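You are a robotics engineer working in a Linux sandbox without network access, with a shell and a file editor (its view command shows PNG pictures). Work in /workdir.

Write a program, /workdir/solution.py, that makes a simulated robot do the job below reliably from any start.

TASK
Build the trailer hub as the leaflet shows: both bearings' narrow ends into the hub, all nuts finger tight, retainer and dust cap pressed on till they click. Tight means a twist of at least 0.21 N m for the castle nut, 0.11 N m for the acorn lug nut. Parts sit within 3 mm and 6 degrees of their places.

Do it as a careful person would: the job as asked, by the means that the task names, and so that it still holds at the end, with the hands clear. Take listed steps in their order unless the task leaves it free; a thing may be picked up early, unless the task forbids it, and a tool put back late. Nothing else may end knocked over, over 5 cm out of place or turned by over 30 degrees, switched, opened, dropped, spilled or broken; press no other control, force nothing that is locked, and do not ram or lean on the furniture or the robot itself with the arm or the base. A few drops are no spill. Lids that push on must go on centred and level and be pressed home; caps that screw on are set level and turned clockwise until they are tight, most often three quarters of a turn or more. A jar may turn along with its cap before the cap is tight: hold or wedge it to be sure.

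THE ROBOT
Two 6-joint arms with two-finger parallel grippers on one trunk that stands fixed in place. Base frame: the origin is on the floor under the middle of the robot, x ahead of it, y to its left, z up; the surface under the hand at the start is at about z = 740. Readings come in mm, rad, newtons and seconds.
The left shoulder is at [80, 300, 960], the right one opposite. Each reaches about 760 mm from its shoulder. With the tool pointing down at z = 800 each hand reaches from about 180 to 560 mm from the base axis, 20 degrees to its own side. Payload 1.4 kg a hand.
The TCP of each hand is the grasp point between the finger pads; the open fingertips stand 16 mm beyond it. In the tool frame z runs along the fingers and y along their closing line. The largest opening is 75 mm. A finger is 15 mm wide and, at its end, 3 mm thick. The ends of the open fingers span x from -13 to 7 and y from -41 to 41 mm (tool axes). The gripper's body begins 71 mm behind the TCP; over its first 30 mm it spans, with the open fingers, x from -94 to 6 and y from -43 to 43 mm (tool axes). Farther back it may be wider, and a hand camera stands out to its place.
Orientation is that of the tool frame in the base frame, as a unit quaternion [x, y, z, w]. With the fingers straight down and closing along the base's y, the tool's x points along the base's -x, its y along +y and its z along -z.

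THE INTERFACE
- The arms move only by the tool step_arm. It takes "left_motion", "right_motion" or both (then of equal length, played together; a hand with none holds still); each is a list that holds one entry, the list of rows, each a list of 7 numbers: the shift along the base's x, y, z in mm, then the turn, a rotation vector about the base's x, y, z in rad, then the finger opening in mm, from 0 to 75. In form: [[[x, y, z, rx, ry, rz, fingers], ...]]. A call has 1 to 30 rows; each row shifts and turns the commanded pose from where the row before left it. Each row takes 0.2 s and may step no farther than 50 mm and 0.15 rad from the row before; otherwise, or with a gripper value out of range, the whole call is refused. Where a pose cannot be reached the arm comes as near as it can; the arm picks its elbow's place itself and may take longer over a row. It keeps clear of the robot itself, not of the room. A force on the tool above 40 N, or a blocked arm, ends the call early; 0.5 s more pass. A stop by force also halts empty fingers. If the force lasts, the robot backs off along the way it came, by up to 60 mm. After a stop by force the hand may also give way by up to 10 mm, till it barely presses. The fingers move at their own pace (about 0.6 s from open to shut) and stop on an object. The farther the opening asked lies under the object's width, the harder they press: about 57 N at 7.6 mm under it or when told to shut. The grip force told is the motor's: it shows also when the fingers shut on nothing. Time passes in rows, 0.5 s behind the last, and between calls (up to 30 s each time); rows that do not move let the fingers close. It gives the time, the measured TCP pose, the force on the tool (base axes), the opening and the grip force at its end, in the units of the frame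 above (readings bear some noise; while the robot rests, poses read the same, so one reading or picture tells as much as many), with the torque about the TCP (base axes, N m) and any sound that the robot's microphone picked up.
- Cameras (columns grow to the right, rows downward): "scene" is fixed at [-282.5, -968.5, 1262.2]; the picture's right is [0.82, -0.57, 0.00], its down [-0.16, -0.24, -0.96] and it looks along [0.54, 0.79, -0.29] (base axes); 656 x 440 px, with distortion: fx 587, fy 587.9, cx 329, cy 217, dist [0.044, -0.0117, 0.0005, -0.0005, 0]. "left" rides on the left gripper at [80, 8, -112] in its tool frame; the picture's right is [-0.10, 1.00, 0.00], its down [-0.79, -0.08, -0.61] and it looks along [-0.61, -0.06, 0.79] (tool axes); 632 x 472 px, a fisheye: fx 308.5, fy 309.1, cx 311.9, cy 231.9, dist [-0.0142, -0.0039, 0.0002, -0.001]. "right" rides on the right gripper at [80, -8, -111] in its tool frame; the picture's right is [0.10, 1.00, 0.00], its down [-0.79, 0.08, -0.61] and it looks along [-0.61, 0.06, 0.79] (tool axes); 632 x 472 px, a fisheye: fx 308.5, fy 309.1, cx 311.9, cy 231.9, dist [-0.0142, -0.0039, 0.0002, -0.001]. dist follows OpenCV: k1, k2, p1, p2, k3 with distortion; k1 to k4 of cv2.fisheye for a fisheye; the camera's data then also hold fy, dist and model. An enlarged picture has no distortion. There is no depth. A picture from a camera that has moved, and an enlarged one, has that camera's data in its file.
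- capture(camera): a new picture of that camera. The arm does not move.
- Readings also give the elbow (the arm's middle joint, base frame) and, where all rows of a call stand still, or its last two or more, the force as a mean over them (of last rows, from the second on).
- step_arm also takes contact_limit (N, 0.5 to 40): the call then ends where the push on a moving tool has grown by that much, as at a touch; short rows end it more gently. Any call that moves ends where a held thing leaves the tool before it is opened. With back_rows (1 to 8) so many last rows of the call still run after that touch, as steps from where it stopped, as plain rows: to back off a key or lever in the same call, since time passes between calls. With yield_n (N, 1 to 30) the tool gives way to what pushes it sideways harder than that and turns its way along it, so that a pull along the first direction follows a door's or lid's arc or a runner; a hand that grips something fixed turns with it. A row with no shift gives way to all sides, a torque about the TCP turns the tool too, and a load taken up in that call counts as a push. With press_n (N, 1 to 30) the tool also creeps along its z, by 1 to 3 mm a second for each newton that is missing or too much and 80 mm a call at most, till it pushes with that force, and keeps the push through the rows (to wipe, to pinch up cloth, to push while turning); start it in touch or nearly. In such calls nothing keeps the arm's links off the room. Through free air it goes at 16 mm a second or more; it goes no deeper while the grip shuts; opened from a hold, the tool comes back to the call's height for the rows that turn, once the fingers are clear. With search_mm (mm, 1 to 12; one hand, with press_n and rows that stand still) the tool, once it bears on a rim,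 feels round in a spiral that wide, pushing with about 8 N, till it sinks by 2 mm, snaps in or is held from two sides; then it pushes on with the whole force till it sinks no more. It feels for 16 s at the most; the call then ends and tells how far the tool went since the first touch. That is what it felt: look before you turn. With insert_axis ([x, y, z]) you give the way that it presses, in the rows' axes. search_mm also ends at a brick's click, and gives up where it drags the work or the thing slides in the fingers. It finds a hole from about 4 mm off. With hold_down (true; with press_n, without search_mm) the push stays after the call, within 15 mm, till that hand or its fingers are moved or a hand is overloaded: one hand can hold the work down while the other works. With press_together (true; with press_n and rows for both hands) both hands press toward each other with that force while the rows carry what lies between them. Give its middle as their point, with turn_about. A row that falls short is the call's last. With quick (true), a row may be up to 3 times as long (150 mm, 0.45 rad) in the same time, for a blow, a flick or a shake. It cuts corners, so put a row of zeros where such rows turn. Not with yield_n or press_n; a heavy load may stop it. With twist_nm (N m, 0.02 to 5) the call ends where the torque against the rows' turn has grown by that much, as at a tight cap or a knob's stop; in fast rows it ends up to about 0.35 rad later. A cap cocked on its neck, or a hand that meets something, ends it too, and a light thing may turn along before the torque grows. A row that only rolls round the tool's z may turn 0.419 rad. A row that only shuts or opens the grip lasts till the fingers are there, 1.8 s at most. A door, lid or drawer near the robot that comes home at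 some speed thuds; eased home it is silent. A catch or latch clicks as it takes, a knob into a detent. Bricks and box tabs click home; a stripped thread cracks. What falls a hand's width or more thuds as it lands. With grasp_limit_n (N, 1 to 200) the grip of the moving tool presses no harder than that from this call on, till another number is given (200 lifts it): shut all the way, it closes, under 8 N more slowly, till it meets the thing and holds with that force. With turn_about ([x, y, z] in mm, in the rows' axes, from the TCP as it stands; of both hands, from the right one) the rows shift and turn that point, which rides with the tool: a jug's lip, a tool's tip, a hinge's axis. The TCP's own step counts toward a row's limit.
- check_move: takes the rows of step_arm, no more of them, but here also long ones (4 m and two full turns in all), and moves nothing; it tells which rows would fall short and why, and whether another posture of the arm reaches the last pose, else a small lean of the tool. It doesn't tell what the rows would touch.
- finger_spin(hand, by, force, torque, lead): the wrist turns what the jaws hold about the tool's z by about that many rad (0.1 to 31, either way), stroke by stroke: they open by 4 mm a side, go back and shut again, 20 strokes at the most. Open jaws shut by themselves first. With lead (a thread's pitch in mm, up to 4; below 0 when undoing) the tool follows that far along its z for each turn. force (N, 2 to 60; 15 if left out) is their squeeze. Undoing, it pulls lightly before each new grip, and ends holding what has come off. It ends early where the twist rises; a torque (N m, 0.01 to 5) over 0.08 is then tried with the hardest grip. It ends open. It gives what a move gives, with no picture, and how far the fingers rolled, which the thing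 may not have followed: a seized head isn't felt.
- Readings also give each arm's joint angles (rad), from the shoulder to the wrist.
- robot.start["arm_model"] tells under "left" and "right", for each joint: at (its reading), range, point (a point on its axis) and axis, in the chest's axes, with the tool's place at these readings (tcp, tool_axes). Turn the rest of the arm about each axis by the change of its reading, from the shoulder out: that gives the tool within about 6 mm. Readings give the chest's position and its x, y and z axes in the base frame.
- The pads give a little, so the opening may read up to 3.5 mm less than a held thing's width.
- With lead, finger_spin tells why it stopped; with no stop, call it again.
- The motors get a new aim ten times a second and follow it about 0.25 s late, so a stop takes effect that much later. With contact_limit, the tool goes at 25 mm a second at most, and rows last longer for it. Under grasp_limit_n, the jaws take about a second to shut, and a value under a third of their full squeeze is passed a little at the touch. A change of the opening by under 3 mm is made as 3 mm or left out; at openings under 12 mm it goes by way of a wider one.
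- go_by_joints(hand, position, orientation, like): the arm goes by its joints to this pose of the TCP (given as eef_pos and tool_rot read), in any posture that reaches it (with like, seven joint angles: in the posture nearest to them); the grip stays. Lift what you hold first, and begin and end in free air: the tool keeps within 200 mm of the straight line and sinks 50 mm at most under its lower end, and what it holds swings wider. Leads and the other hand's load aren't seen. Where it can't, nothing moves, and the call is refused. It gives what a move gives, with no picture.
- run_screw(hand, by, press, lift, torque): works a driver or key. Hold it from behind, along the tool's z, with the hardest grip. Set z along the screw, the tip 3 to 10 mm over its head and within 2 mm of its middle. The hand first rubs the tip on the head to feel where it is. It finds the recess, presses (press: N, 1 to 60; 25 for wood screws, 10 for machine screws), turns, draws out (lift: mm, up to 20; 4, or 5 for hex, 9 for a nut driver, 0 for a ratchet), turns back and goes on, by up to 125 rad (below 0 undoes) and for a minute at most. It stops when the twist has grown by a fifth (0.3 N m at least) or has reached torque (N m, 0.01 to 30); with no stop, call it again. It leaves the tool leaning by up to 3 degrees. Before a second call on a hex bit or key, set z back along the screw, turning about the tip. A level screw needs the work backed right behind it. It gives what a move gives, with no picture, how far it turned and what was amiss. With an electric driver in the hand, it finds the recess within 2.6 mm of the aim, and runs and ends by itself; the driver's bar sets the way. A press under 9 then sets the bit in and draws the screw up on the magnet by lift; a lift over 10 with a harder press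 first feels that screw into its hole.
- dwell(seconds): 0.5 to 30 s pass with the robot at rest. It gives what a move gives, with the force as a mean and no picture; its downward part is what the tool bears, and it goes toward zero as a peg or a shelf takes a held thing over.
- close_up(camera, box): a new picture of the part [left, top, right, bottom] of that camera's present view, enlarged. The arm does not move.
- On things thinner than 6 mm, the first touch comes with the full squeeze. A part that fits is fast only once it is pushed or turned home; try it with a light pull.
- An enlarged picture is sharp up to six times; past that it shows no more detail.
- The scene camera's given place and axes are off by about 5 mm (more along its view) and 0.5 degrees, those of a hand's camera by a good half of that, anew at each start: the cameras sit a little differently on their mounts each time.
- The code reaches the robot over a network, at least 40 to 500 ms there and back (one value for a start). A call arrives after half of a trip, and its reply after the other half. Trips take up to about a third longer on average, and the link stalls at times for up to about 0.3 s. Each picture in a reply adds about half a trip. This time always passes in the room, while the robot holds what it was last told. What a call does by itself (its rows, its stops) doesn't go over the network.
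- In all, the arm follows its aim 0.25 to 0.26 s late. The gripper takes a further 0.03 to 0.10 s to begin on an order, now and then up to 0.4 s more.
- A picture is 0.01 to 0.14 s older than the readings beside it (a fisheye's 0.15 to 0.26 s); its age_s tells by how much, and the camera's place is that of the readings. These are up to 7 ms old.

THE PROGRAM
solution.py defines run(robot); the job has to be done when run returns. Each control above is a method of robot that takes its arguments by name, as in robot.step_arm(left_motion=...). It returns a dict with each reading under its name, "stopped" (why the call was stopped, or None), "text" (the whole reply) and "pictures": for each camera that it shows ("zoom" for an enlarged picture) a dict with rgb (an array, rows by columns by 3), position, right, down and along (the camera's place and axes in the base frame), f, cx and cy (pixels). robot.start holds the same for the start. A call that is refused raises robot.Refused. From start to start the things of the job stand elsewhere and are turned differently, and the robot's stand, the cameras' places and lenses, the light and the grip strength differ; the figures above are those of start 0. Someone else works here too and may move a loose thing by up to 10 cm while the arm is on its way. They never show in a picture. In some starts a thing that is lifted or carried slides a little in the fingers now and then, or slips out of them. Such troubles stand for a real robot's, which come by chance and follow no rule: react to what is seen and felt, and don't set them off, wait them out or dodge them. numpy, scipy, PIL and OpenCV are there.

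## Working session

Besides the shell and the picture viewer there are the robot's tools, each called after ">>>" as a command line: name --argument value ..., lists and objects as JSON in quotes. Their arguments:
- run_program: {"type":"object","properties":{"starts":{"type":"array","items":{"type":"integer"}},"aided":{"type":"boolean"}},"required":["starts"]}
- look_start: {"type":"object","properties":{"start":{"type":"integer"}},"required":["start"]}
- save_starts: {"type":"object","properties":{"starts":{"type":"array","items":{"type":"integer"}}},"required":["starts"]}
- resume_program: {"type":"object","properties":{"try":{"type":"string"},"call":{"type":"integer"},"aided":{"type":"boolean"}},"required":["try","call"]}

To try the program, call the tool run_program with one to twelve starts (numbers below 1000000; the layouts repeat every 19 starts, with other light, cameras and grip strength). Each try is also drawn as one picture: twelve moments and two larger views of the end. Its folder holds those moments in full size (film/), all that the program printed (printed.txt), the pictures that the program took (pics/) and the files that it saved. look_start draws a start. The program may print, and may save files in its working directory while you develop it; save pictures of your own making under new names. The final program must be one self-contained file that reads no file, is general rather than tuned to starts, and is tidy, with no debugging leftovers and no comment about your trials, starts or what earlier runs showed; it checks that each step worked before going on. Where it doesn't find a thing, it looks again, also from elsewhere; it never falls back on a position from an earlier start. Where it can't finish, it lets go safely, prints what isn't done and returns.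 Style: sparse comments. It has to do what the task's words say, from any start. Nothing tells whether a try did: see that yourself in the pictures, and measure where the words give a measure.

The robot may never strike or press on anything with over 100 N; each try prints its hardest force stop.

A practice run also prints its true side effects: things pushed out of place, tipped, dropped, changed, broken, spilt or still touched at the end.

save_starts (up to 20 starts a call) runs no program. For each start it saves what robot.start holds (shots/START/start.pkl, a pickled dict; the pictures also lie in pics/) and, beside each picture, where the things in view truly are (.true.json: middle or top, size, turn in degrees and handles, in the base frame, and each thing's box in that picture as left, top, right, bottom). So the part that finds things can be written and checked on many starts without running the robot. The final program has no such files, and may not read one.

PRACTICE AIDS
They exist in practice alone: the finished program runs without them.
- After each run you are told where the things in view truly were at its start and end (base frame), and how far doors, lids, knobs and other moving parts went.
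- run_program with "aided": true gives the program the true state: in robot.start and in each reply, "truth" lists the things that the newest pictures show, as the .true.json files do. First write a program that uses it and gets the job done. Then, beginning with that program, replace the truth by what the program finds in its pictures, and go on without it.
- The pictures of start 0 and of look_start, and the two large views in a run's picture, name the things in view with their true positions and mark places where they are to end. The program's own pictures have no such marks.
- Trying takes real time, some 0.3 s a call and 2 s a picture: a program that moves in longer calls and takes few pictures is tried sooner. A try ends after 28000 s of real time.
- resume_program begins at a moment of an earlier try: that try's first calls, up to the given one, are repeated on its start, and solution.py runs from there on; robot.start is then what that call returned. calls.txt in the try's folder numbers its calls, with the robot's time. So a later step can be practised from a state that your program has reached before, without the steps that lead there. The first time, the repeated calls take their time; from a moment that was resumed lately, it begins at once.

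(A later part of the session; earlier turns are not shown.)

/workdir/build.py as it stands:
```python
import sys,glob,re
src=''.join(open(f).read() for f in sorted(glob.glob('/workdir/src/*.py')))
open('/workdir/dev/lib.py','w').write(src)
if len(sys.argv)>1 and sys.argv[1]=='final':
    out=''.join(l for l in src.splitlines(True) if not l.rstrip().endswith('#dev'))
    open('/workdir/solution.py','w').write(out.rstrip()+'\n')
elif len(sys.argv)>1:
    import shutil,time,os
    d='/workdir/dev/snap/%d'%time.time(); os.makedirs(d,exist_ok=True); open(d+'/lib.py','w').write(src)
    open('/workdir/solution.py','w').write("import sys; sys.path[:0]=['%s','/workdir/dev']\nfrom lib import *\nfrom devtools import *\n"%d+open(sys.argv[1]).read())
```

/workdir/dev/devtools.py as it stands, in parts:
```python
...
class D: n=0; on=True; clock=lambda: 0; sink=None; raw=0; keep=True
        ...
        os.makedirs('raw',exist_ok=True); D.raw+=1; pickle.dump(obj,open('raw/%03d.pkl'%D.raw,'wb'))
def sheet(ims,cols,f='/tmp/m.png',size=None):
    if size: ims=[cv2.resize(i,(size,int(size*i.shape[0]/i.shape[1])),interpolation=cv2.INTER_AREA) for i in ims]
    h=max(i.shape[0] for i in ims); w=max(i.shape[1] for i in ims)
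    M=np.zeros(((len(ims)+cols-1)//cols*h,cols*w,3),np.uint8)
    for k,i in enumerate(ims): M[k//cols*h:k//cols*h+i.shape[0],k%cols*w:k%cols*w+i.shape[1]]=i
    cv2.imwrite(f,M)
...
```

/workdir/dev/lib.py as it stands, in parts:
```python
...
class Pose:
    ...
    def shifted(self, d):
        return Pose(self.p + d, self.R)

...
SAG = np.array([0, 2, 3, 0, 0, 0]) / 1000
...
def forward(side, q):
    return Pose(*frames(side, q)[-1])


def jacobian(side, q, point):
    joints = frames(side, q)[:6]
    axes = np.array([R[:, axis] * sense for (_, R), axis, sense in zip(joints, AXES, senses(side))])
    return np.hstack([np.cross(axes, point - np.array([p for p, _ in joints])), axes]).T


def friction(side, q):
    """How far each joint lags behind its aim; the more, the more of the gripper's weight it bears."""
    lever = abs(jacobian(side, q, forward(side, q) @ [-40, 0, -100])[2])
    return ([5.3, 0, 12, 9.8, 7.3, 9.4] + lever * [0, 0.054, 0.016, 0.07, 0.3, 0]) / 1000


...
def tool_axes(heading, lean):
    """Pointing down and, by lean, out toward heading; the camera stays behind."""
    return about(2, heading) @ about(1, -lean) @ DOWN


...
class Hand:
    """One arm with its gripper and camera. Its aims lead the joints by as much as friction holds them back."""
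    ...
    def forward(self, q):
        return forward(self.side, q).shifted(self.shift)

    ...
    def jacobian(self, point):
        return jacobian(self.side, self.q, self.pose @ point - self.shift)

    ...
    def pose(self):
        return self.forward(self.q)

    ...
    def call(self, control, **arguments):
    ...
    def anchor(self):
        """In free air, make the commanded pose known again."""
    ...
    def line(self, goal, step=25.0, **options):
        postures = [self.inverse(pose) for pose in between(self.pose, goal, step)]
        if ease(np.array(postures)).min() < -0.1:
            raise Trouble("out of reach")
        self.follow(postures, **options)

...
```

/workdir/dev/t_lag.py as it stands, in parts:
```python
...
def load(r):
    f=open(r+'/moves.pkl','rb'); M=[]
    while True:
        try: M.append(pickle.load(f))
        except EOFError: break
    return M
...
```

```bash
cd /workdir; for s in 76 77 80 82 83 85 87 88 89 90 92 93; do echo -n "$s: "; grep -h " calibrate left" runs/051_start$s/log.txt | tail -1 | cut -c1-210;  echo -n "    "; grep -h " calibrate right" runs/051_start$s/log.txt | tail -1 | cut -c1-210; done
```

```text
76:  399.0 calibrate left [-0.   -0.04  0.17 -1.12  0.15 -1.3 ] [  -0.     -0.      2.17  450.26   99.23   -0.    423.28 -156.75   -1.58] rms [0.69 0.43 0.76 0.6  0.82 0.69]
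     133.4 calibrate right [-0.73 -0.15 -0.05  1.08 -2.07  2.69] [-0.94 -0.72  3.05] rms [0.62 0.53 0.8  1.16 1.06 0.58]
77:  584.0 calibrate left [ 0.   -0.34  0.04  3.75  1.28  1.34] [   0.     -0.      5.25  501.28  150.07    0.    490.43 -137.69   -1.41] rms [0.73 0.74 1.06 0.67 0.47 0.44]
     136.9 calibrate right [ 0.29  0.07  0.01 -0.98  0.66 -0.92] [ 2.71 -3.57  5.25] rms [0.9  0.38 0.49 0.87 0.5  0.65]
80:  521.7 calibrate left [-0.    0.06  0.13  1.83 -1.05 -1.69] [ -0.     0.     4.91 500.52 300.61  -0.02 470.4   41.32  -1.59] rms [0.5  0.74 0.74 0.8  0.5  0.56]
     169.8 calibrate right [-0.35  0.02 -0.06  3.55  0.55 -1.6 ] [-8.74 -0.68  1.83] rms [0.74 0.73 1.36 1.11 1.17 0.82]
82:  413.5 calibrate left [-0.    0.25 -0.11  0.52 -1.06  1.33] [  0.    -0.     4.76 451.14 250.75  -0.01 456.31 -32.55  -1.83] rms [0.65 0.83 0.81 0.73 0.67 0.57]
     134.6 calibrate right [-0.52  0.08 -0.07  0.4  -1.53  1.74] [-3.87  0.73  3.56] rms [0.61 0.87 0.82 1.1  0.79 0.84]
83:  133.3 calibrate left [ 0.    0.1  -0.09 -5.95  0.36  1.11] [  0.     0.     4.21 500.94 199.43  -0.   474.32 -56.03  -1.58] rms [0.55 0.56 0.98 0.51 0.58 0.52]
     133.3 calibrate right [-0.13 -0.1  -0.02  1.65 -0.77 -3.82] [-0.73 -0.85  3.48] rms [0.82 0.64 0.59 1.03 0.63 0.51]
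85:  627.2 calibrate left [-0.    0.39  0.08  0.22 -0.36  1.19] [ -0.     0.     5.08 551.51 149.57  -0.01 534.42 -99.02  -1.61] rms [0.44 0.85 0.84 0.4  0.56 0.48]
     149.5 calibrate right [ 0.05 -0.22 -0.02  4.73  1.21 -3.41] [-0.45 -1.99  3.39] rms [0.78 1.02 0.85 1.01 0.78 0.45]
87:  455.8 calibrate left [-0.   -0.09 -0.11 -0.01  0.5  -1.4 ] [  -0.     -0.      4.07  450.34  149.48   -0.    429.52 -113.31   -1.58] rms [0.75 0.58 0.77 0.69 0.99 0.61]
     136.9 calibrate right [-0.28 -0.    0.04  5.6  -0.56  4.48] [-1.34 -3.71  1.7 ] rms [0.84 0.66 0.98 1.37 0.78 0.67]
88:  357.4 calibrate left [-0.   -0.1   0.49  0.37 -1.   -0.7 ] [ -0.     0.     4.08 500.97 198.5   -0.01 504.18 -96.54  -1.45] rms [0.49 0.77 0.79 0.89 0.58 0.53]
     131.7 calibrate right [ 0.02  0.02 -0.06 -0.68  1.21 -0.47] [-2.69 -0.89  4.02] rms [0.88 0.34 0.68 1.18 0.76 0.63]
89:  378.0 calibrate left [-0.    0.05  0.02 -0.88  1.15 -1.  ] [   0.      0.      3.36  451.79   98.43    0.    426.8  -157.21   -1.57] rms [0.59 0.63 0.84 0.52 0.53 0.49]
     143.3 calibrate right [ 0.44 -0.1  -0.01 -0.35  2.58 -1.77] [ 1.35 -3.83  3.85] rms [0.75 0.54 0.5  1.06 0.68 0.63]
90:  432.1 calibrate left [-0.    0.59  0.08  6.37  2.72  0.93] [  -0.      0.      4.07  454.83  149.95    0.01  432.37 -109.55   -1.57] rms [0.76 0.66 1.24 1.14 0.73 0.51]
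     138.4 calibrate right [ 0.26  0.19  0.04 -3.15  0.85 -1.67] [ 5.69 -3.14  3.21] rms [1.05 0.65 0.61 1.05 0.64 0.6 ]
92:  360.7 calibrate left [-0.   -0.1  -0.19  1.89 -0.03  0.43] [  -0.     -0.      4.    500.46  150.56    0.    475.41 -104.72   -1.57] rms [0.68 0.66 0.59 0.76 0.94 1.04]
     140.0 calibrate right [ 0.06 -0.15 -0.02  2.61 -0.4   1.57] [ 0.44 -1.48  4.07] rms [0.62 0.63 0.55 0.75 0.46 0.42]
93:  456.1 calibrate left [-0.    0.25 -0.04  3.36  0.46 -0.93] [  0.     0.     5.19 501.63 197.56  -0.   493.21 -93.96  -1.6 ] rms [0.59 0.91 0.81 0.57 0.53 0.55]
     136.6 calibrate right [ 0.14  0.05 -0.05 -0.83  0.4   4.63] [-0.79 -1.1   2.96] rms [0.86 0.54 0.34 0.92 0.58 0.45]
```

```bash
cd /workdir; cat dev/mv2.py; grep -n "def moved" -A14 dev/devtools.py; python3 dev/mv2.py 051_start77 334 343;  python3 dev/mv2.py 051_start77 372 378
```

```text
import sys,glob,pickle; sys.path.insert(0,'/workdir/dev')
from lib import *
r=glob.glob('/workdir/runs/'+sys.argv[1]+'*')[0]; t0,t1=map(float,sys.argv[2:4]); f=open(r+'/moves.pkl','rb')
while True:
    try: m=pickle.load(f)
    except EOFError: break
    if t0<=m['t']<=t1:
        s=m['side']; print('%.1f'%m['t'],'n',len(m['aims']),'at',forward(s,m['read']).p.round(1),'aim',(forward(s,m['aims'][-1]).p-forward(s,m['read']).p).round(1),'dq',((m['aims'][-1]-m['read'])*1e3).round(),'fr',(friction(s,m['read'])*1e3).round(),'F',m['force'].round(1))
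38:def moved(h,before,aims):
39-    if D.on:
40-        with open('moves.pkl','ab') as f: pickle.dump(dict(side=h.side,t=h.reply['time_s'],before=before,aim0=h.aim,aims=np.array(aims),read=h.read,held=h.held and h.held.kind.name,adrift=h.adrift,force=h.force,torque=np.array(h.reply[h.name+'_ft_torque']),text=h.reply['text']),f)
41-def truth_of(hand):
42-    return getattr(hand,'truth',None) or []
43-def tell(hand,*names,above=0):
44-    T=[t for t in hand.reply.get('truth') or [] if any(n in t['name'] for n in names) and t['centre'][2]>above]
45-    if T: log('     truth',*['%s %s y%d t%d;'%(t['name'][-8:],t['centre'],t['yaw'],t['tilt']) for t in T])
46-def compare(hand,step,target):
47-    key={'inner bearing':'bearing','outer bearing':'bearing','hub':'wheel hub'}.get(step.kind.name,step.kind.name)
48-    c=hand.part@np.array([0,0,step.kind.middle]); T=[t for t in truth_of(hand) if key in t['name']]
49-    if not T: return
50-    t=min(T,key=lambda t:np.linalg.norm(np.array(t['centre'])-c)); H=[(t['centre'],t['yaw']) for t in truth_of(hand) if 'wheel hub' in t['name']]
51-    log('     cmp',step.kind.name,'rel',c-target.p,'true',t['centre'],'tilt',t['tilt'],'hub',H,'toolx',hand.pose.R[:,0])
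334.8 n 3 at [614.4 160.8 769.9] aim [-1.4  3.2 -9.6] dq [ -7.  17.   4.  -9. -10.  -6.] fr [ 5. 29. 17. 14.  9.  9.] F [-0.4 -0.7  0.4]
336.4 n 4 at [619.4 160.8 765.6] aim [ 5.8  1.8 -5.5] dq [ -6.  27. -28.  -9.  -1.   3.] fr [ 5. 29. 17. 14.  9.  9.] F [-5.2  1.2  1.4]
337.4 n 2 at [622.4 158.8 767.2] aim [ -2.9   1.5 -11.7] dq [-2. 20.  4. -9.  0.  9.] fr [ 5. 29. 17. 14.  9.  9.] F [ 0.9 -0.2  1. ]
338.5 n 2 at [619.7 159.3 763.7] aim [-2.9  2.9 -2.1] dq [-1. -2.  9.  5. 13. 14.] fr [ 5. 29. 17. 14.  9.  9.] F [ 0.7 -0.2  3.3]
339.5 n 2 at [619.9 159.5 765.2] aim [ 6.   1.  13.5] dq [  0. -21.  -7.   1.  18.  16.] fr [ 5. 29. 17. 14.  9.  9.] F [-1.2  0.   0. ]
340.9 n 4 at [619.2 159.7 762.6] aim [ -6.    1.5 -15.8] dq [  0.  22.  13. -10.   0.   0.] fr [ 5. 29. 17. 14.  9.  9.] F [-5.3  0.9  1.7]
341.8 n 1 at [624.  158.8 770.4] aim [-3.5  0.6 -5.7] dq [ 1.  2. 16. -7.  2.  0.] fr [ 5. 30. 17. 14.  9.  9.] F [-4.1  0.6  0.1]
373.4 n 4 at [622.7 160.4 769. ] aim [ 3.8  1.  -7.4] dq [ -5.  25. -17. -14.  -8.  -4.] fr [ 5. 30. 17. 14. 10.  9.] F [-4.9  1.   0.8]
374.4 n 2 at [619.2 161.2 764.4] aim [-2.8  0.4 -1.2] dq [ 0. -5. 13. -1.  0.  6.] fr [ 5. 29. 17. 14. 10.  9.] F [ 2.7 -1.   0.2]
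375.5 n 2 at [629.8 157.9 779.5] aim [-3.   1.1 -5.7] dq [-2.  3. 14. -7. -2.  9.] fr [ 5. 30. 17. 14. 10.  9.] F [-2.3  0.7  0.1]
376.7 n 2 at [620.1 160.8 762.9] aim [-12.1   3.9 -17.8] dq [  0.  10.  43. -11.  10.  10.] fr [ 5. 29. 17. 14. 10.  9.] F [ 0.7 -1.5  0.4]
377.5 n 1 at [621.3 160.3 767.3] aim [ 0.1  0.2 -2.3] dq [ 0.  5. -1. -3.  2.  2.] fr [ 5. 30. 17. 14. 10.  9.] F [-5.5  1.   0.6]
```

```bash
cd /workdir/dev; cat > t_rel.py <<'E'
import sys,glob,pickle; sys.path.insert(0,'/workdir/dev')
from lib import *
rows=[]
for r in sorted(glob.glob('/workdir/runs/051_*')):
    f=open(r+'/moves.pkl','rb')
    while True:
        try: m=pickle.load(f)
        except Exception: break
        if len(m['aims'])==1 and m['held'] is None:
            s=m['side']; d=forward(s,m['read']).p-forward(s,m['before']).p
            rows.append((np.linalg.norm(d),r[-2:],m['t'],s,m['before'],(m['read']-m['before'])*1e3,(m['aim0']-m['before'])*1e3,(m['aims'][-1]-m['before'])*1e3,d))
print(len(rows),np.percentile([r[0] for r in rows],[50,75,90,95]))
for r in sorted(rows,key=lambda r:-r[0])[:16]: print('%.1f'%r[0],r[1],'%.0f'%r[2],r[3],r[4].round(2),'moved',r[5].round().astype(int),'aim0',r[6].round().astype(int),r[8].round())
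e=np.array([(r[4][2],r[0]) for r in rows])
for a,b in ((0,.8),(.8,.9),(.9,1),(1,1.2),(1.2,1.5),(1.5,2),(2,3)):
    k=(e[:,0]>a)&(e[:,0]<=b); print(a,b,k.sum(),k.any() and np.percentile(e[k,1],[50,90]).round(1))
E
python3 t_rel.py
```

```text
263 [1.01 1.74 3.42 5.13]
12.3 85 581 1 [ 0.32  1.34  0.75  0.22  1.22 -0.79] moved [  0   0 -26   0   0   0] aim0 [ 1 30  5  4  8 -1] [ 6. -2. 10.]
11.7 85 1482 1 [ 0.3   0.88  0.84  1.06  1.56 -0.06] moved [  0   3 -39   7   0   0] aim0 [ 2 23 18 -2  0  0] [ 6. -2. 10.]
11.4 85 1611 1 [ 0.31  0.86  0.86  1.08  1.57 -0.07] moved [  0  10 -57  30   1   0] aim0 [  0 139 102  44  -3   1] [ 4. -1. 10.]
10.5 88 846 1 [0.23 0.56 1.37 0.88 1.6  0.06] moved [ -1 -17 -10   2  -2   0] aim0 [  0 141 104  38  -1   0] [ 3. -1. 10.]
9.2 77 342 1 [ 0.23  1.15  0.95  0.56  1.45 -0.24] moved [ -1  -4 -19   7  -2   0] aim0 [  0  22  13 -10   0   0] [ 5. -1.  8.]
8.8 85 400 -1 [0.52 1.4  0.62 0.22 1.74 0.17] moved [ -1  -6 -11   2  -1   0] aim0 [  0   4 -14   6 -16 -11] [3. 1. 8.]
8.3 80 1004 1 [0.   0.66 1.23 1.05 1.59 0.03] moved [  1 -12 -11   4  -2   0] aim0 [  1 140  87 -11  -1   0] [ 3. -1.  8.]
8.0 85 1512 1 [ 0.3   0.81  1.    0.97  1.56 -0.07] moved [  0 -23  15 -19   0   2] aim0 [  0 167  76  69   0   1] [ 2. -1.  8.]
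7.3 77 363 1 [ 0.23  1.17  0.92  0.58  1.46 -0.21] moved [ -2  -4 -14   6   0   0] aim0 [ 0 26  1  2  0  0] [4. 0. 6.]
6.9 77 401 1 [ 0.22  1.1   1.05  0.5   1.48 -0.16] moved [  1   0 -19   7   2   2] aim0 [ 0 24  3 -2  0  0] [ 4. -1.  5.]
6.5 88 783 1 [0.23 0.75 1.09 1.13 1.6  0.06] moved [  0 -10  -7   0  -2   0] aim0 [ -2 139  90 -11   2   0] [ 2. -1.  6.]
6.1 77 1164 1 [ 0.33  0.56  1.33  0.85  1.54 -0.04] moved [  0  -2 -19  14   0   0] aim0 [ 0 36  5  0  0  0] [ 2. -1.  6.]
5.2 93 985 1 [0.23 0.68 1.19 1.04 1.57 0.06] moved [-1 -9 -5  4  0  0] aim0 [  0 110  52   4   1   0] [1. 0. 5.]
5.1 92 862 1 [ 0.33  0.58  1.37  0.82  1.56 -0.03] moved [ 0 -7 -6  1  0  0] aim0 [  0 116  72  36   3   0] [ 2. -1.  5.]
5.0 92 918 1 [ 0.32  0.58  1.32  0.87  1.56 -0.02] moved [ 0 -9 -3  0  0  0] aim0 [  2 112  77  30   0   0] [ 1. -0.  5.]
5.0 90 905 1 [0.37 0.48 1.44 0.92 1.52 0.  ] moved [ 0 -8 -7  8  0  0] aim0 [-2 96 67 -2  2 -2] [ 0. -0.  5.]
0 0.8 6 [ 2.6 10.6]
0.8 0.9 21 [1.1 4.5]
0.9 1 17 [1.5 7.6]
1 1.2 49 [1.2 3.9]
1.2 1.5 75 [1.1 3.9]
1.5 2 42 [1.  1.5]
2 3 53 [0.7 1.4]
```

```bash
cd /workdir/dev; cat > t_band.py <<'E'
import sys,glob,pickle; sys.path.insert(0,'/workdir/dev')
from lib import *
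M=[]
for r in sorted(glob.glob('/workdir/runs/051_*')):
    f=open(r+'/moves.pkl','rb')
    while True:
        try: m=pickle.load(f)
        except Exception: break
        m['run']=r[-2:]; M.append(m)
pickle.dump([{k:v for k,v in m.items() if k!='text'} for m in M],open('/tmp/M51.pkl','wb'))
M=[m for m in M if m['held'] is None and not m['adrift'] and forward(m['side'],m['read']).p[2]>765]
q=np.array([m['read'] for m in M]); d=np.array([m['aims'][-1]-m['read'] for m in M])*1e3; mv=np.array([m['read']-m['before'] for m in M])*1e3
da=np.array([m['aims'][-1]-m['aim0'] for m in M])*1e3; n=np.array([len(m['aims']) for m in M])
for j in (1,2,3):
  print('joint',j)
  for a,b in ((0,.7),(.7,.85),(.85,1),(1,1.15),(1.15,1.4),(1.4,1.8),(1.8,3)):
    k=(q[:,2]>a)&(q[:,2]<=b); small=k&(n<=2)
    f=lambda k:('%3d '%k.sum())+(str(np.percentile(d[k,j],[5,50,95]).round().astype(int)) if k.sum()>3 else '')
    print(' ',a,b,'| small up',f(small&(mv[:,j]>3)),'small down',f(small&(mv[:,j]<-3)),'still',f(small&(abs(mv[:,j])<1.5)),'| long',f(k&(n>5)))
E
python3 t_band.py
```

```text
joint 1
  0 0.7 | small up   4 [-41  -1  29] small down   2  still   2  | long  30 [-26  15  38]
  0.7 0.85 | small up  17 [-18  -7  33] small down  13 [-22   2   7] still  21 [-2 -2 -1] | long 156 [-25  10  42]
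  0.85 1 | small up  22 [-11  -4  26] small down  17 [-29   2   6] still  61 [-3 -2 32] | long 188 [-21  25  44]
  1 1.15 | small up  13 [ 6 21 33] small down  29 [-31 -11  16] still  84 [-2 -2 67] | long 287 [-31  21  40]
  1.15 1.4 | small up  19 [10 25 32] small down  41 [-31   2  10] still 181 [-4 -2 31] | long 577 [-30  17  34]
  1.4 1.8 | small up  24 [ 7 20 29] small down  25 [-33 -23   5] still  72 [-32  -2  25] | long 806 [-25  15  30]
  1.8 3 | small up  39 [14 24 43] small down  24 [-34 -25   2] still  71 [-24  -2  50] | long 268 [-25  13  28]
joint 2
  0 0.7 | small up   2  small down   7 [  1   8 122] still   0  | long  30 [-48  -5  25]
  0.7 0.85 | small up  19 [-28  -2  27] small down  28 [-29   0  84] still  17 [-36  -3  30] | long 156 [-43   1  31]
  0.85 1 | small up  30 [-23 -10  16] small down  32 [-41  10  70] still  59 [-6 -3 57] | long 188 [-49 -18  30]
  1 1.15 | small up  37 [-19  -9  32] small down  36 [-46   0  16] still  67 [-33  -3  -2] | long 287 [-46 -17  26]
  1.15 1.4 | small up  47 [-15  -7  40] small down  40 [-39 -11  16] still 162 [-25  -3  23] | long 577 [-33  -8  24]
  1.4 1.8 | small up  10 [-9 -6  4] small down  14 [-31  -3   9] still 126 [-4 -3 -2] | long 806 [-27 -10  23]
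  1.8 3 | small up   4 [-10  -8  -7] small down   4 [-29 -11   2] still 142 [-4 -3 -3] | long 268 [-26   5  20]
joint 3
  0 0.7 | small up   4 [-73 -23   6] small down   2  still   1  | long  30 [-12   8  28]
  0.7 0.85 | small up  19 [-56  -4  22] small down  20 [-26  -9   7] still  21 [-18   0  15] | long 156 [-23   8  32]
  0.85 1 | small up  25 [-37 -13  22] small down  33 [-26  -7  27] still  48 [-36   0  18] | long 188 [-25  13  36]
  1 1.15 | small up  34 [-12  -2  25] small down  41 [-48  -3  26] still  70 [-117    0    2] | long 287 [-17  10  33]
  1.15 1.4 | small up  44 [-10  15  24] small down  75 [-28  -5  24] still 133 [-28   0  18] | long 577 [-17  10  26]
  1.4 1.8 | small up  30 [-6 10 23] small down  41 [-25 -11   4] still  75 [-19   0  22] | long 806 [-24   8  24]
  1.8 3 | small up  32 [-5 12 24] small down  41 [-34 -17   4] still  68 [-24   0  19] | long 268 [-25  -9  23]
```

```bash
cd /workdir/dev; cat > t_band2.py <<'E'
import sys,glob,pickle; sys.path.insert(0,'/workdir/dev')
from lib import *
M=pickle.load(open('/tmp/M51.pkl','rb'))
last=-9
for i,m in enumerate(M):
    d=(m['aims'][-1]-m['read'])*1e3
    if len(m['aims'])<=2 and d[2]>48 and m['held'] is None and m['read'][2]<1.1 and i>last+4:
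        last=i; print('--',m['run'],m['side'],m['read'].round(2))
        for k in M[i-2:i+3]:
            s=k['side']; ref=m['read']
            print('  %.1f n%d'%(k['t'],len(k['aims'])),'aim',((k['aims'][-1]-ref)[1:4]*1e3).round().astype(int),'read',((k['read']-ref)[1:4]*1e3).round().astype(int),'cart aim-read',(forward(s,k['aims'][-1]).p-forward(s,k['read']).p).round(),'z %.0f'%forward(s,k['read']).p[2],'F',k['force'].round())
E
python3 t_band2.py | head -60
```

```text
-- 85 1 [0.38 0.88 0.88 1.14 2.05 1.04]
  1102.6 n14 aim [ -5  55 -59] read [ -2   2 -33] cart aim-read [ -6.  -2. -13.] z 907 F [-5.  3. -1.]
  1104.2 n4 aim [-54  98 -81] read [ -4  26 -31] cart aim-read [-4. -6.  5.] z 901 F [ 2. -0.  1.]
  1105.4 n2 aim [ -6  62 -31] read [0 0 0] cart aim-read [ -8.  -3. -15.] z 905 F [-4.  2. -1.]
  1106.6 n2 aim [ -2  70 -43] read [ 3 -4  9] cart aim-read [ -6.  -3. -18.] z 905 F [-2.  1. -0.]
  1108.4 n2 aim [ 11  36 -17] read [ 12 -16  10] cart aim-read [ -6.  -1. -13.] z 904 F [-4.  3. -1.]
-- 85 1 [0.39 0.87 0.89 1.15 2.05 1.06]
  1127.8 n14 aim [ -7  61 -82] read [  2  -2 -45] cart aim-read [ -6.  -2. -13.] z 904 F [-4.  3. -1.]
  1129.8 n4 aim [-53  91 -90] read [ -1   2 -42] cart aim-read [-8. -5.  1.] z 904 F [ 4. -1.  1.]
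  1131.1 n2 aim [ -3  48 -28] read [0 0 0] cart aim-read [ -6.  -4. -12.] z 903 F [-5.  3. -1.]
  1132.3 n2 aim [ -2  58 -61] read [  9 -14   2] cart aim-read [ -3.  -5. -14.] z 902 F [-3.  2. -1.]
  1134.0 n2 aim [ 16  19 -24] read [ 23 -42   7] cart aim-read [ -6.   1. -13.] z 903 F [-4.  3. -1.]
-- 85 1 [0.39 0.87 0.89 1.14 2.05 1.05]
  1153.4 n14 aim [ -9  68 -65] read [ -6  13 -37] cart aim-read [ -6.  -1. -14.] z 906 F [-4.  2. -0.]
  1155.0 n4 aim [-60 110 -88] read [ -7  25 -35] cart aim-read [-6. -4.  2.] z 902 F [ 4. -2.  1.]
  1156.2 n2 aim [ -9  68 -35] read [0 0 0] cart aim-read [ -8.  -2. -15.] z 905 F [-4.  2. -1.]
  1157.4 n2 aim [ -2  71 -41] read [5 0 2] cart aim-read [ -7.  -3. -17.] z 902 F [-4.  1. -1.]
  1159.1 n2 aim [ 14  40 -20] read [ 24 -28  16] cart aim-read [ -6.   2. -14.] z 901 F [-4.  2. -2.]
-- 85 1 [0.39 0.88 0.9  1.12 2.05 1.04]
  1179.1 n14 aim [ -2  45 -46] read [  0 -11 -21] cart aim-read [ -8.  -3. -15.] z 906 F [-5.  2. -2.]
  1180.7 n4 aim [-53  87 -74] read [ -2   0 -21] cart aim-read [-6. -3.  0.] z 903 F [ 3. -1.  1.]
  1181.9 n2 aim [ -4  48 -21] read [0 0 0] cart aim-read [ -7.  -3. -12.] z 901 F [-3.  1. -0.]
  1183.2 n2 aim [ -2  57 -37] read [0 0 0] cart aim-read [ -6.  -3. -15.] z 901 F [-2.  1.  0.]
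  1184.8 n2 aim [  7  39 -20] read [ 18 -23  14] cart aim-read [ -5.   2. -11.] z 899 F [-5.  3. -0.]
-- 85 1 [0.39 0.91 0.86 1.17 2.06 1.09]
  1186.0 n2 aim [-14  76 -25] read [-11  21   0] cart aim-read [ -8.  -3. -15.] z 897 F [-3.  1. -1.]
  1187.2 n2 aim [-13  63 -49] read [-4  0  0] cart aim-read [ -4.  -5. -13.] z 899 F [-4.  2.  0.]
  1188.4 n2 aim [ -6  61 -53] read [0 0 0] cart aim-read [ -3.  -5. -14.] z 897 F [-3.  2. -0.]
  1191.8 n12 aim [-132  293 -310] read [-152  290 -311] cart aim-read [ -1.   1. -10.] z 895 F [-5. -0. -1.]
  1195.3 n10 aim [-222  446 -507] read [-245  437 -508] cart aim-read [ -5.  -2. -14.] z 904 F [-4.  2. -1.]
-- 85 1 [0.39 0.91 0.87 1.16 2.05 1.1 ]
  1207.0 n14 aim [-28  56 -70] read [-33  18 -55] cart aim-read [ -6.  -3. -13.] z 904 F [-4.  2. -1.]
  1209.1 n4 aim [-64  79 -66] read [-29  13 -28] cart aim-read [-6. -4. -2.] z 903 F [-2.  2.  0.]
  1210.3 n2 aim [ -3  57 -28] read [0 0 0] cart aim-read [ -8.  -2. -15.] z 891 F [-4.  2. -1.]
  1211.5 n2 aim [-45   9 -22] read [  2 -78  34] cart aim-read [-4. -3.  0.] z 911 F [-3.  2. -2.]
  1213.8 n5 aim [-65  75 -64] read [-12  -1 -15] cart aim-read [-4. -1.  5.] z 898 F [ 5. -3. -1.]
-- 85 1 [0.39 0.92 0.82 1.18 2.07 1.12]
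  1215.1 n2 aim [-27  95 -28] read [-23  40   2] cart aim-read [ -6.  -3. -14.] z 900 F [-5.  3. -0.]
  1216.3 n2 aim [-25 100 -66] read [-16  28  -5] cart aim-read [ -3.  -4. -15.] z 899 F [-1.  0.  1.]
  1218.1 n2 aim [ -8  63 -35] read [0 0 0] cart aim-read [ -5.   2. -13.] z 900 F [-5.  2. -1.]
  1219.3 n2 aim [-2 63 -5] read [  7 -12  38] cart aim-read [ -7.  -3. -16.] z 899 F [-4.  2. -2.]
  1222.7 n12 aim [-153  336 -339] read [-168  323 -328] cart aim-read [ -0.   4. -11.] z 896 F [-5. -0. -1.]
-- 85 1 [0.39 0.96 0.74 1.26 2.08 1.22]
  1273.5 n14 aim [-10  71 -53] read [ -3   7 -19] cart aim-read [ -7.  -3. -14.] z 904 F [-4.  1. -0.]
  1275.2 n4 aim [-59 109 -72] read [ -5   8 -12] cart aim-read [-6. -3. -1.] z 903 F [ 3. -2.  1.]
  1276.5 n2 aim [ -7  62 -35] read [0 0 0] cart aim-read [ -6.  -3. -14.] z 902 F [-6.  4. -1.]
  1277.7 n2 aim [ -2  68 -39] read [ 23 -26  18] cart aim-read [ -6.  -2. -13.] z 898 F [-4.  2. -1.]
  1279.5 n2 aim [34 -6 60] read [  58 -105  110] cart aim-read [ -6.   2. -14.] z 901 F [-3.  3. -1.]
-- 85 1 [ 0.31  0.87  0.8   1.11  1.57 -0.07]
  1607.8 n4 aim [ 88 112  15] read [-14  48 -26] cart aim-read [-31.  10. -66.] z 919 F [-0.  0. 18.]
  1609.3 n4 aim [129 159  14] read [-10  57 -30] cart aim-read [-47.  14. -91.] z 915 F [-1.  0. 24.]
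  1610.7 n1 aim [-12  54 -30] read [0 0 0] cart aim-read [-4.  1. -9.] z 925 F [-5.  2. -2.]
  1612.5 n5 aim [  65 -190  145] read [  44 -178  133] cart aim-read [-1.  0. -7.] z 949 F [-4.  2. -2.]
  1619.9 n27 aim [-345 1013 -493] read [-322  994 -471] cart aim-read [ 1. -3.  4.] z 813 F [ 2. -0.  0.]
```

```bash
cd /workdir/dev; cat > t_band3.py <<'E'
import sys,glob,pickle; sys.path.insert(0,'/workdir/dev')
from lib import *
M=pickle.load(open('/tmp/M51.pkl','rb'))
for m in M:
    s=m['side']; P=forward(s,m['read']); J=jacobian(s,m['read'],P.p); J[:3]/=1000
    m['tau']=J.T@np.r_[m['force'],m['torque']]; m['d']=m['aims'][-1]-m['read']
ok=[m for m in M if m['held'] is None and not m['adrift'] and m['read'][2]>1.4]
T=np.array([m['tau'] for m in ok]); D=np.array([m['d'] for m in ok])
K=[np.polyfit(D[:,j],T[:,j],1) for j in range(6)]; print(np.round(K,2).T, [round(float(np.std(T[:,j]-np.polyval(K[j],D[:,j]))/abs(K[j][0])*1e3),1) for j in range(6)])
for m in M:
    true=m['read']+(m['tau']-np.array(K)[:,1])/np.array(K)[:,0]; m['off']=(true-m['aims'][-1])*1e3; m['cart']=forward(m['side'],true).p-forward(m['side'],m['aims'][-1]).p
if __name__=='__main__':
  for run,a,b in (('77',325,402),('85',1095,1112)):
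    print(run)
    for m in M:
        if m['run']==run and a<m['t']<b: print(' %.1f n%d e%.2f'%(m['t'],len(m['aims']),m['read'][2]),m['adrift'],'d',(m['d']*1e3).round().astype(int),'off',m['off'].round().astype(int),m['cart'].round(1))
E
python3 t_band3.py | cut -c1-130 | head -64
```

```text
[[-20.73 -13.94 -44.07  11.8   -0.52  -6.35]
 [  0.03  -0.08  -0.06   0.13  -0.     0.01]] [12.5, 56.2, 11.1, 38.9, 223.4, 11.0]
77
 328.0 n20 e1.70 False d [ -2 -31  23 -19  -6  17] off [  4  33  -1 -59 -81 -18] [  6.6 -18.   -7.4]
 333.2 n20 e0.94 False d [ -5  29 -35  -6  -9  -7] off [-41 -43   9  94 550 -13] [ -3.9 115.3  31.4]
 334.8 n3 e0.96 False d [ -7  17   4  -9 -10  -6] off [-11 -11  -4   2 211  -4] [11.2 40.   8.7]
 336.4 n4 e0.95 False d [ -6  27 -28  -9  -1   3] off [  5 -53  -1  96 -15 -13] [-13.   -2.2  23.1]
 337.4 n2 e0.95 False d [-2 20  4 -9  0  9] off [  3  23   7 -21   4  -3] [ -2.   -0.4 -13.2]
 338.5 n2 e0.96 False d [-1 -2  9  5 13 14] off [ -3 134  17 -46 347 -10] [-15.   64.  -67.9]
 339.5 n2 e0.96 False d [  0 -21  -7   1  18  16] off [ -7   0  -3  10 107 -19] [ 3.8 22.7  0.5]
 340.9 n4 e0.95 False d [  0  22  13 -10   0   0] off [-12 -38 -40  96 269 -10] [ 7.2 51.5 30. ]
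 341.8 n1 e0.93 False d [ 1  2 16 -7  2  0] off [-11 -59 -44  76  91  -8] [10.6 19.9 41.7]
 344.3 n3 e0.93 False d [  1   2  16 -12   2   0] off [ -2 -70 -46  81  67  -9] [ 9.5 10.9 48. ]
 345.9 n5 e0.87 False d [ -1 -41   2  -1  -2   0] off [  32  -26  -16    6 -305    5] [-17.3 -66.1  28.7]
 348.6 n4 e0.90 False d [  0 -40  29 -26  -9   0] off [  10   83    2  -93 -186   14] [ -4.  -37.1 -35.3]
 350.5 n4 e0.95 False d [ 2 24  3 -9 16 19] off [  30  -17   -9   22 -265  -14] [-17.8 -57.   17.4]
 352.1 n4 e0.95 False d [  2  18  18 -17  12  16] off [ -6  60  -1 -18  89 -10] [ -4.5  20.3 -31.5]
 353.2 n2 e0.95 False d [  0 -27  -1   0 -12   2] off [ -2 -51 -17  16  54  -4] [11.8  7.9 33.1]
 354.2 n2 e0.93 False d [ 0  9 19 -2 -8  0] off [-11 -27 -37  49  70  -4] [ 9.2 16.3 23. ]
 355.2 n2 e0.91 False d [ -1 -38  18  -4   6   0] off [  6  17 -26  11 -13   1] [ 0.7 -5.9 -1.6]
 356.6 n4 e0.89 False d [-2 22 13 -2  2  0] off [ -2 -70 -47 100   6  -7] [ 4.1  1.4 46.9]
 357.8 n3 e0.93 False d [ -1 -44  36 -28  11  14] off [  30   81   -6  -85 -343   -3] [-19.3 -70.1 -26. ]
 358.8 n2 e0.94 False d [  2  -2  15 -11  10  -5] off [-16 -96 -54 100 200 -11] [16.3 40.2 65. ]
 359.9 n2 e0.93 False d [  1   0  10 -31  -9   1] off [  10  -64  -35   83 -158   -5] [ -7.5 -30.7  44. ]
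 361.0 n2 e0.92 False d [ 0 17  3 -1 -8  1] off [ -3 -38 -25  62  94 -10] [ 4.6 17.5 24.2]
 362.4 n4 e0.92 False d [ 0 26  1  2  0  0] off [ -8  12  -7  34 160  -5] [-1.5 32.6 -6. ]
 363.2 n1 e0.90 False d [ 2  2 11 -6  0  0] off [  6 -61 -43  88 -85  -9] [ -2.1 -17.3  42.7]
 365.5 n3 e0.89 False d [  2   0  23 -13   0   2] off [   8  -21  -38   50 -103  -15] [ -2.3 -21.1  21.8]
 367.1 n5 e0.82 False d [  0 -49  11  -2   0  -2] off [ -7 -52 -33  23 104   1] [13.5 18.6 39.4]
 370.0 n5 e0.91 False d [  5 -42  32 -25  11  14] off [  12   72   -4  -87 -156    4] [ -0.3 -34.1 -29.3]
 371.8 n4 e0.91 False d [ -7  22 -24 -14 -12  -8] off [-38 -80 -10 108 575 -17] [  5.1 116.5  56.9]
 373.4 n4 e0.91 False d [ -5  25 -17 -14  -8  -4] off [  2 -69 -13  99 130 -16] [-1.5 22.1 35.4]
 374.4 n2 e0.92 False d [ 0 -5 13 -1  0  6] off [ -7  49   7 -70  86   0] [  8.1  17.1 -25. ]
 375.5 n2 e0.88 False d [-2  3 14 -7 -2  9] off [  5 -36 -30  42 -11  -8] [ 4.  -5.3 27. ]
 376.7 n2 e0.89 False d [  0  10  43 -11  10  10] off [-38  15 -35 -23 471  -5] [26.  95.4 15. ]
 377.5 n1 e0.89 False d [ 0  5 -1 -3  2  2] off [ -9 -61 -33  95 125 -16] [ 4.  26.4 37.5]
 379.3 n3 e0.87 False d [-2  3 20  4  7  2] off [-28  33 -10 -39 375  -6] [18.  76.1 -6.6]
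 381.1 n6 e0.80 False d [ -1 -37 -11  10   0   0] off [ 11  26  15 -50 -70  11] [ -1.1 -18.5 -14.3]
 383.9 n5 e0.69 False d [  0 -32   9  -2   0   0] off [  6 -42 -29  28 -55   2] [ -0.6 -12.8  32.4]
 388.0 n12 e1.07 False d [  7 -33  26   5  12  14] off [ -9  46  -6 -94  32  -6] [ 24.7   4.  -13.5]
 391.7 n10 e1.04 False d [ -7  18 -11 -21 -13 -11] off [ -8 -84 -23 102 152   2] [ 0.5 30.1 46.4]
 393.3 n3 e1.07 False d [ -2  18  22 -27 -14  -4] off [-18  25 -12  -1 254  -2] [ 8.  51.4 -6.9]
 395.1 n5 e1.07 False d [  6  22  25 -22 -12  11] off [   4   26  -17    3 -130   -3] [ -7.2 -22.5  -6.9]
 396.1 n2 e1.07 False d [ 2 21 -5  7 -2 10] off [-14 -63 -25  71 166 -17] [10.1 35.  37.8]
 397.2 n2 e1.06 False d [  1  -2  14 -27  -7   0] off [  6 -62 -45  98 -15  -8] [ 0.4 -5.9 41.1]
 398.2 n2 e1.06 False d [  0  -2  35  -7   0 -12] off [ -9  28 -28 -20  82  10] [11.5 16.  -5.3]
 399.7 n4 e1.05 False d [ 0 24  3 -2  0  0] off [-22  -7 -26  82 226 -18] [-0.1 51.6  8.9]
 400.6 n1 e1.03 False d [-1 -2 16 -7 -2 -2] off [  7 -34 -38  59 -42   6] [  1.4 -11.7  26.7]
85
 1095.3 n2 e1.23 False d [  0  -5  41 -11 -21  11] off [  23  -11  -52   30 -314    6] [-16.2 -62.4  21. ]
 1098.6 n11 e0.87 False d [ -6   3  35 -34   2 -33] off [-52  -4 -60 139 476 -16] [  0.7 108.8  16.2]
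 1102.6 n14 e0.88 False d [  8  -3  53 -26   1  10] off [  21  -73  -91  128 -136   30] [-17.7 -29.3  53.1]
 1104.2 n4 e0.90 False d [  5 -50  72 -50 -30  -3] off [   7   79  -58   -3 -209   -7] [ -5.2 -39.7 -26. ]
 1105.4 n2 e0.88 False d [  2  -6  62 -31 -26  10] off [  9 -39 -91 116 -77  24] [-10.1 -15.   38.5]
 1106.6 n2 e0.87 False d [  0  -5  74 -52 -31  -2] off [  16  -20  -91  100 -196   26] [-15.4 -38.5  28.6]
 1108.4 n2 e0.86 False d [  5  -1  52 -27  -2   7] off [  33  -59  -86  123 -323   29] [-33.6 -63.8  44.4]
 1109.6 n2 e0.84 False d [  2 -16  79 -46   0  -1] off [  10  -41 -113  144   75   36] [-3.5  8.7 51. ]
```

```bash
cd /workdir/dev; cat > t_band4.py <<'E'
import sys,glob,pickle; sys.path.insert(0,'/workdir/dev')
from lib import *
import cv2
M=pickle.load(open('/tmp/M51.pkl','rb'))
runs=sorted({m['run'] for m in M}); img=np.full((130*len(runs),1500,3),255,np.uint8)
for i,r in enumerate(runs):
    y0=130*i+65; cv2.line(img,(0,y0),(1500,y0),(180,180,180)); cv2.putText(img,r,(2,y0-45),0,.5,(0,0,0))
    for g in (-30,30): cv2.line(img,(0,y0-g),(1500,y0-g),(230,230,230))
    for m in M:
        if m['run']!=r or m['side']!=1: continue
        x=int(m['t']*.7)
        if m['adrift']: cv2.line(img,(x,y0+50),(x,y0+60),(0,160,0))
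        if m['held']=='hub' or len(m['aims'])<3: continue
        A=np.vstack([m['aim0'],m['aims']]); dA=np.diff(A[:,2]); big=np.nonzero(abs(dA)>.004)[0]
        if not len(big) or abs(m['read'][2]-m['before'][2])<.03: continue
        way=np.sign(dA[big[-1]]); ex=(m['aims'][-1]-m['read']+SAG)[2]-way*friction(1,m['read'])[2]
        cv2.circle(img,(x,int(y0-np.clip(ex*1e3,-60,60))),2,(0,0,255) if m['read'][2]<1.05 else (255,0,0) if m['read'][2]>1.4 else (0,170,220),-1)
cv2.imwrite('/tmp/m.png',img)
E
python3 t_band4.py
```

```text
(no output)
```

View /tmp/m.png

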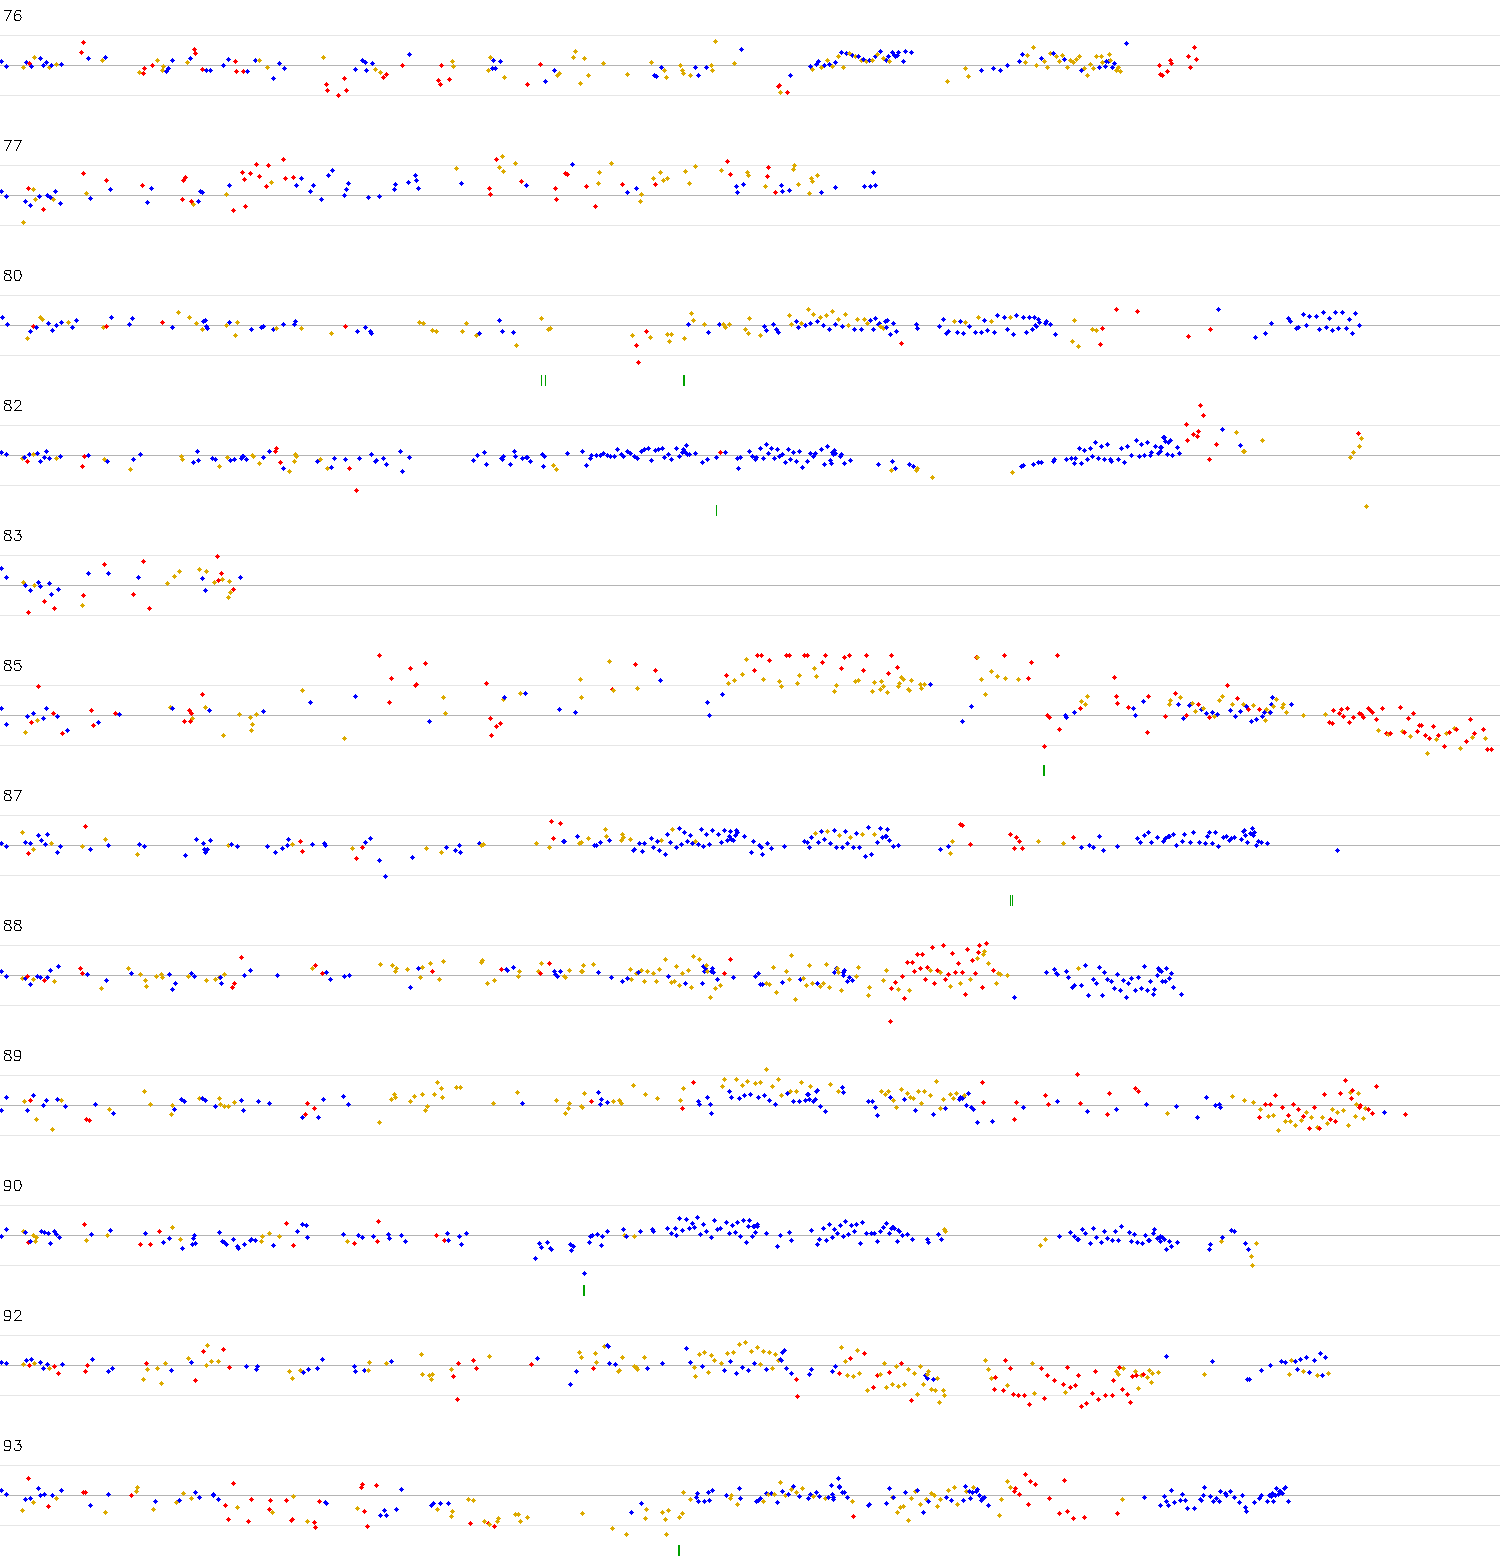

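```bash
cd /workdir; sed -n '200,203p' runs/051_start85/calls.txt | cut -c1-260; cat > dev/x19.py <<'E'
def run(robot):
    h=Hand(robot,'left'); h.anchor()
    goal=Pose([520,330,960],tool_axes(0.1,0.25))
    h.line(h.pose.shifted([0,0,80])); h.line(goal); h.adrift=True; h.anchor()
    def raw(rows,**k): h.call('step_arm',left_motion=[[list(map(float,r))+[75.] for r in rows]],**k); return h.reply
    def measure(tag):
        raw([[-20,0,20,0,0,-.1],[0]*6,[20,0,-20,0,0,.1],[0]*6,[0]*6,[0]*6]); print(tag,'t%d'%h.reply['time_s'],h.pose.p.round(1),(h.read*1e3).round().astype(int))
    measure('0'); measure('0')
    for k in range(3): raw([[0,.04,0,0,0,.0004]]*30)
    measure('tiny y+3.6 rz+36')
    for k in range(12): raw([[0,0,0,0,0,.3]]*4,quick=True); raw([[0,0,0,0,0,-.3]]*4,quick=True)
    measure('quick yaw')
    for k in range(12): raw([[-8,0,0,0,0,0]]*2); raw([[8,0,0,0,0,0]]*2)
    measure('small x')
    for k in range(20): raw([[0]*6])
    measure('null')
    t=h.reply['time_s']; h.adrift=True; h.anchor(); print('anchor',h.reply['time_s']-t); measure('anch')
    t=h.reply['time_s']; h.call('go_by_joints',hand='left',position=goal.p.tolist(),orientation=Rotation.from_matrix(goal.R).as_quat().tolist()); measure('goal'); print(h.reply['text'][-420:])
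E
python3 build.py dev/x19.py
```

```text
200 389.8 s step_arm
201 391.0 s step_arm
202 392.2 s step_arm
203 393.8 s step_arm
```

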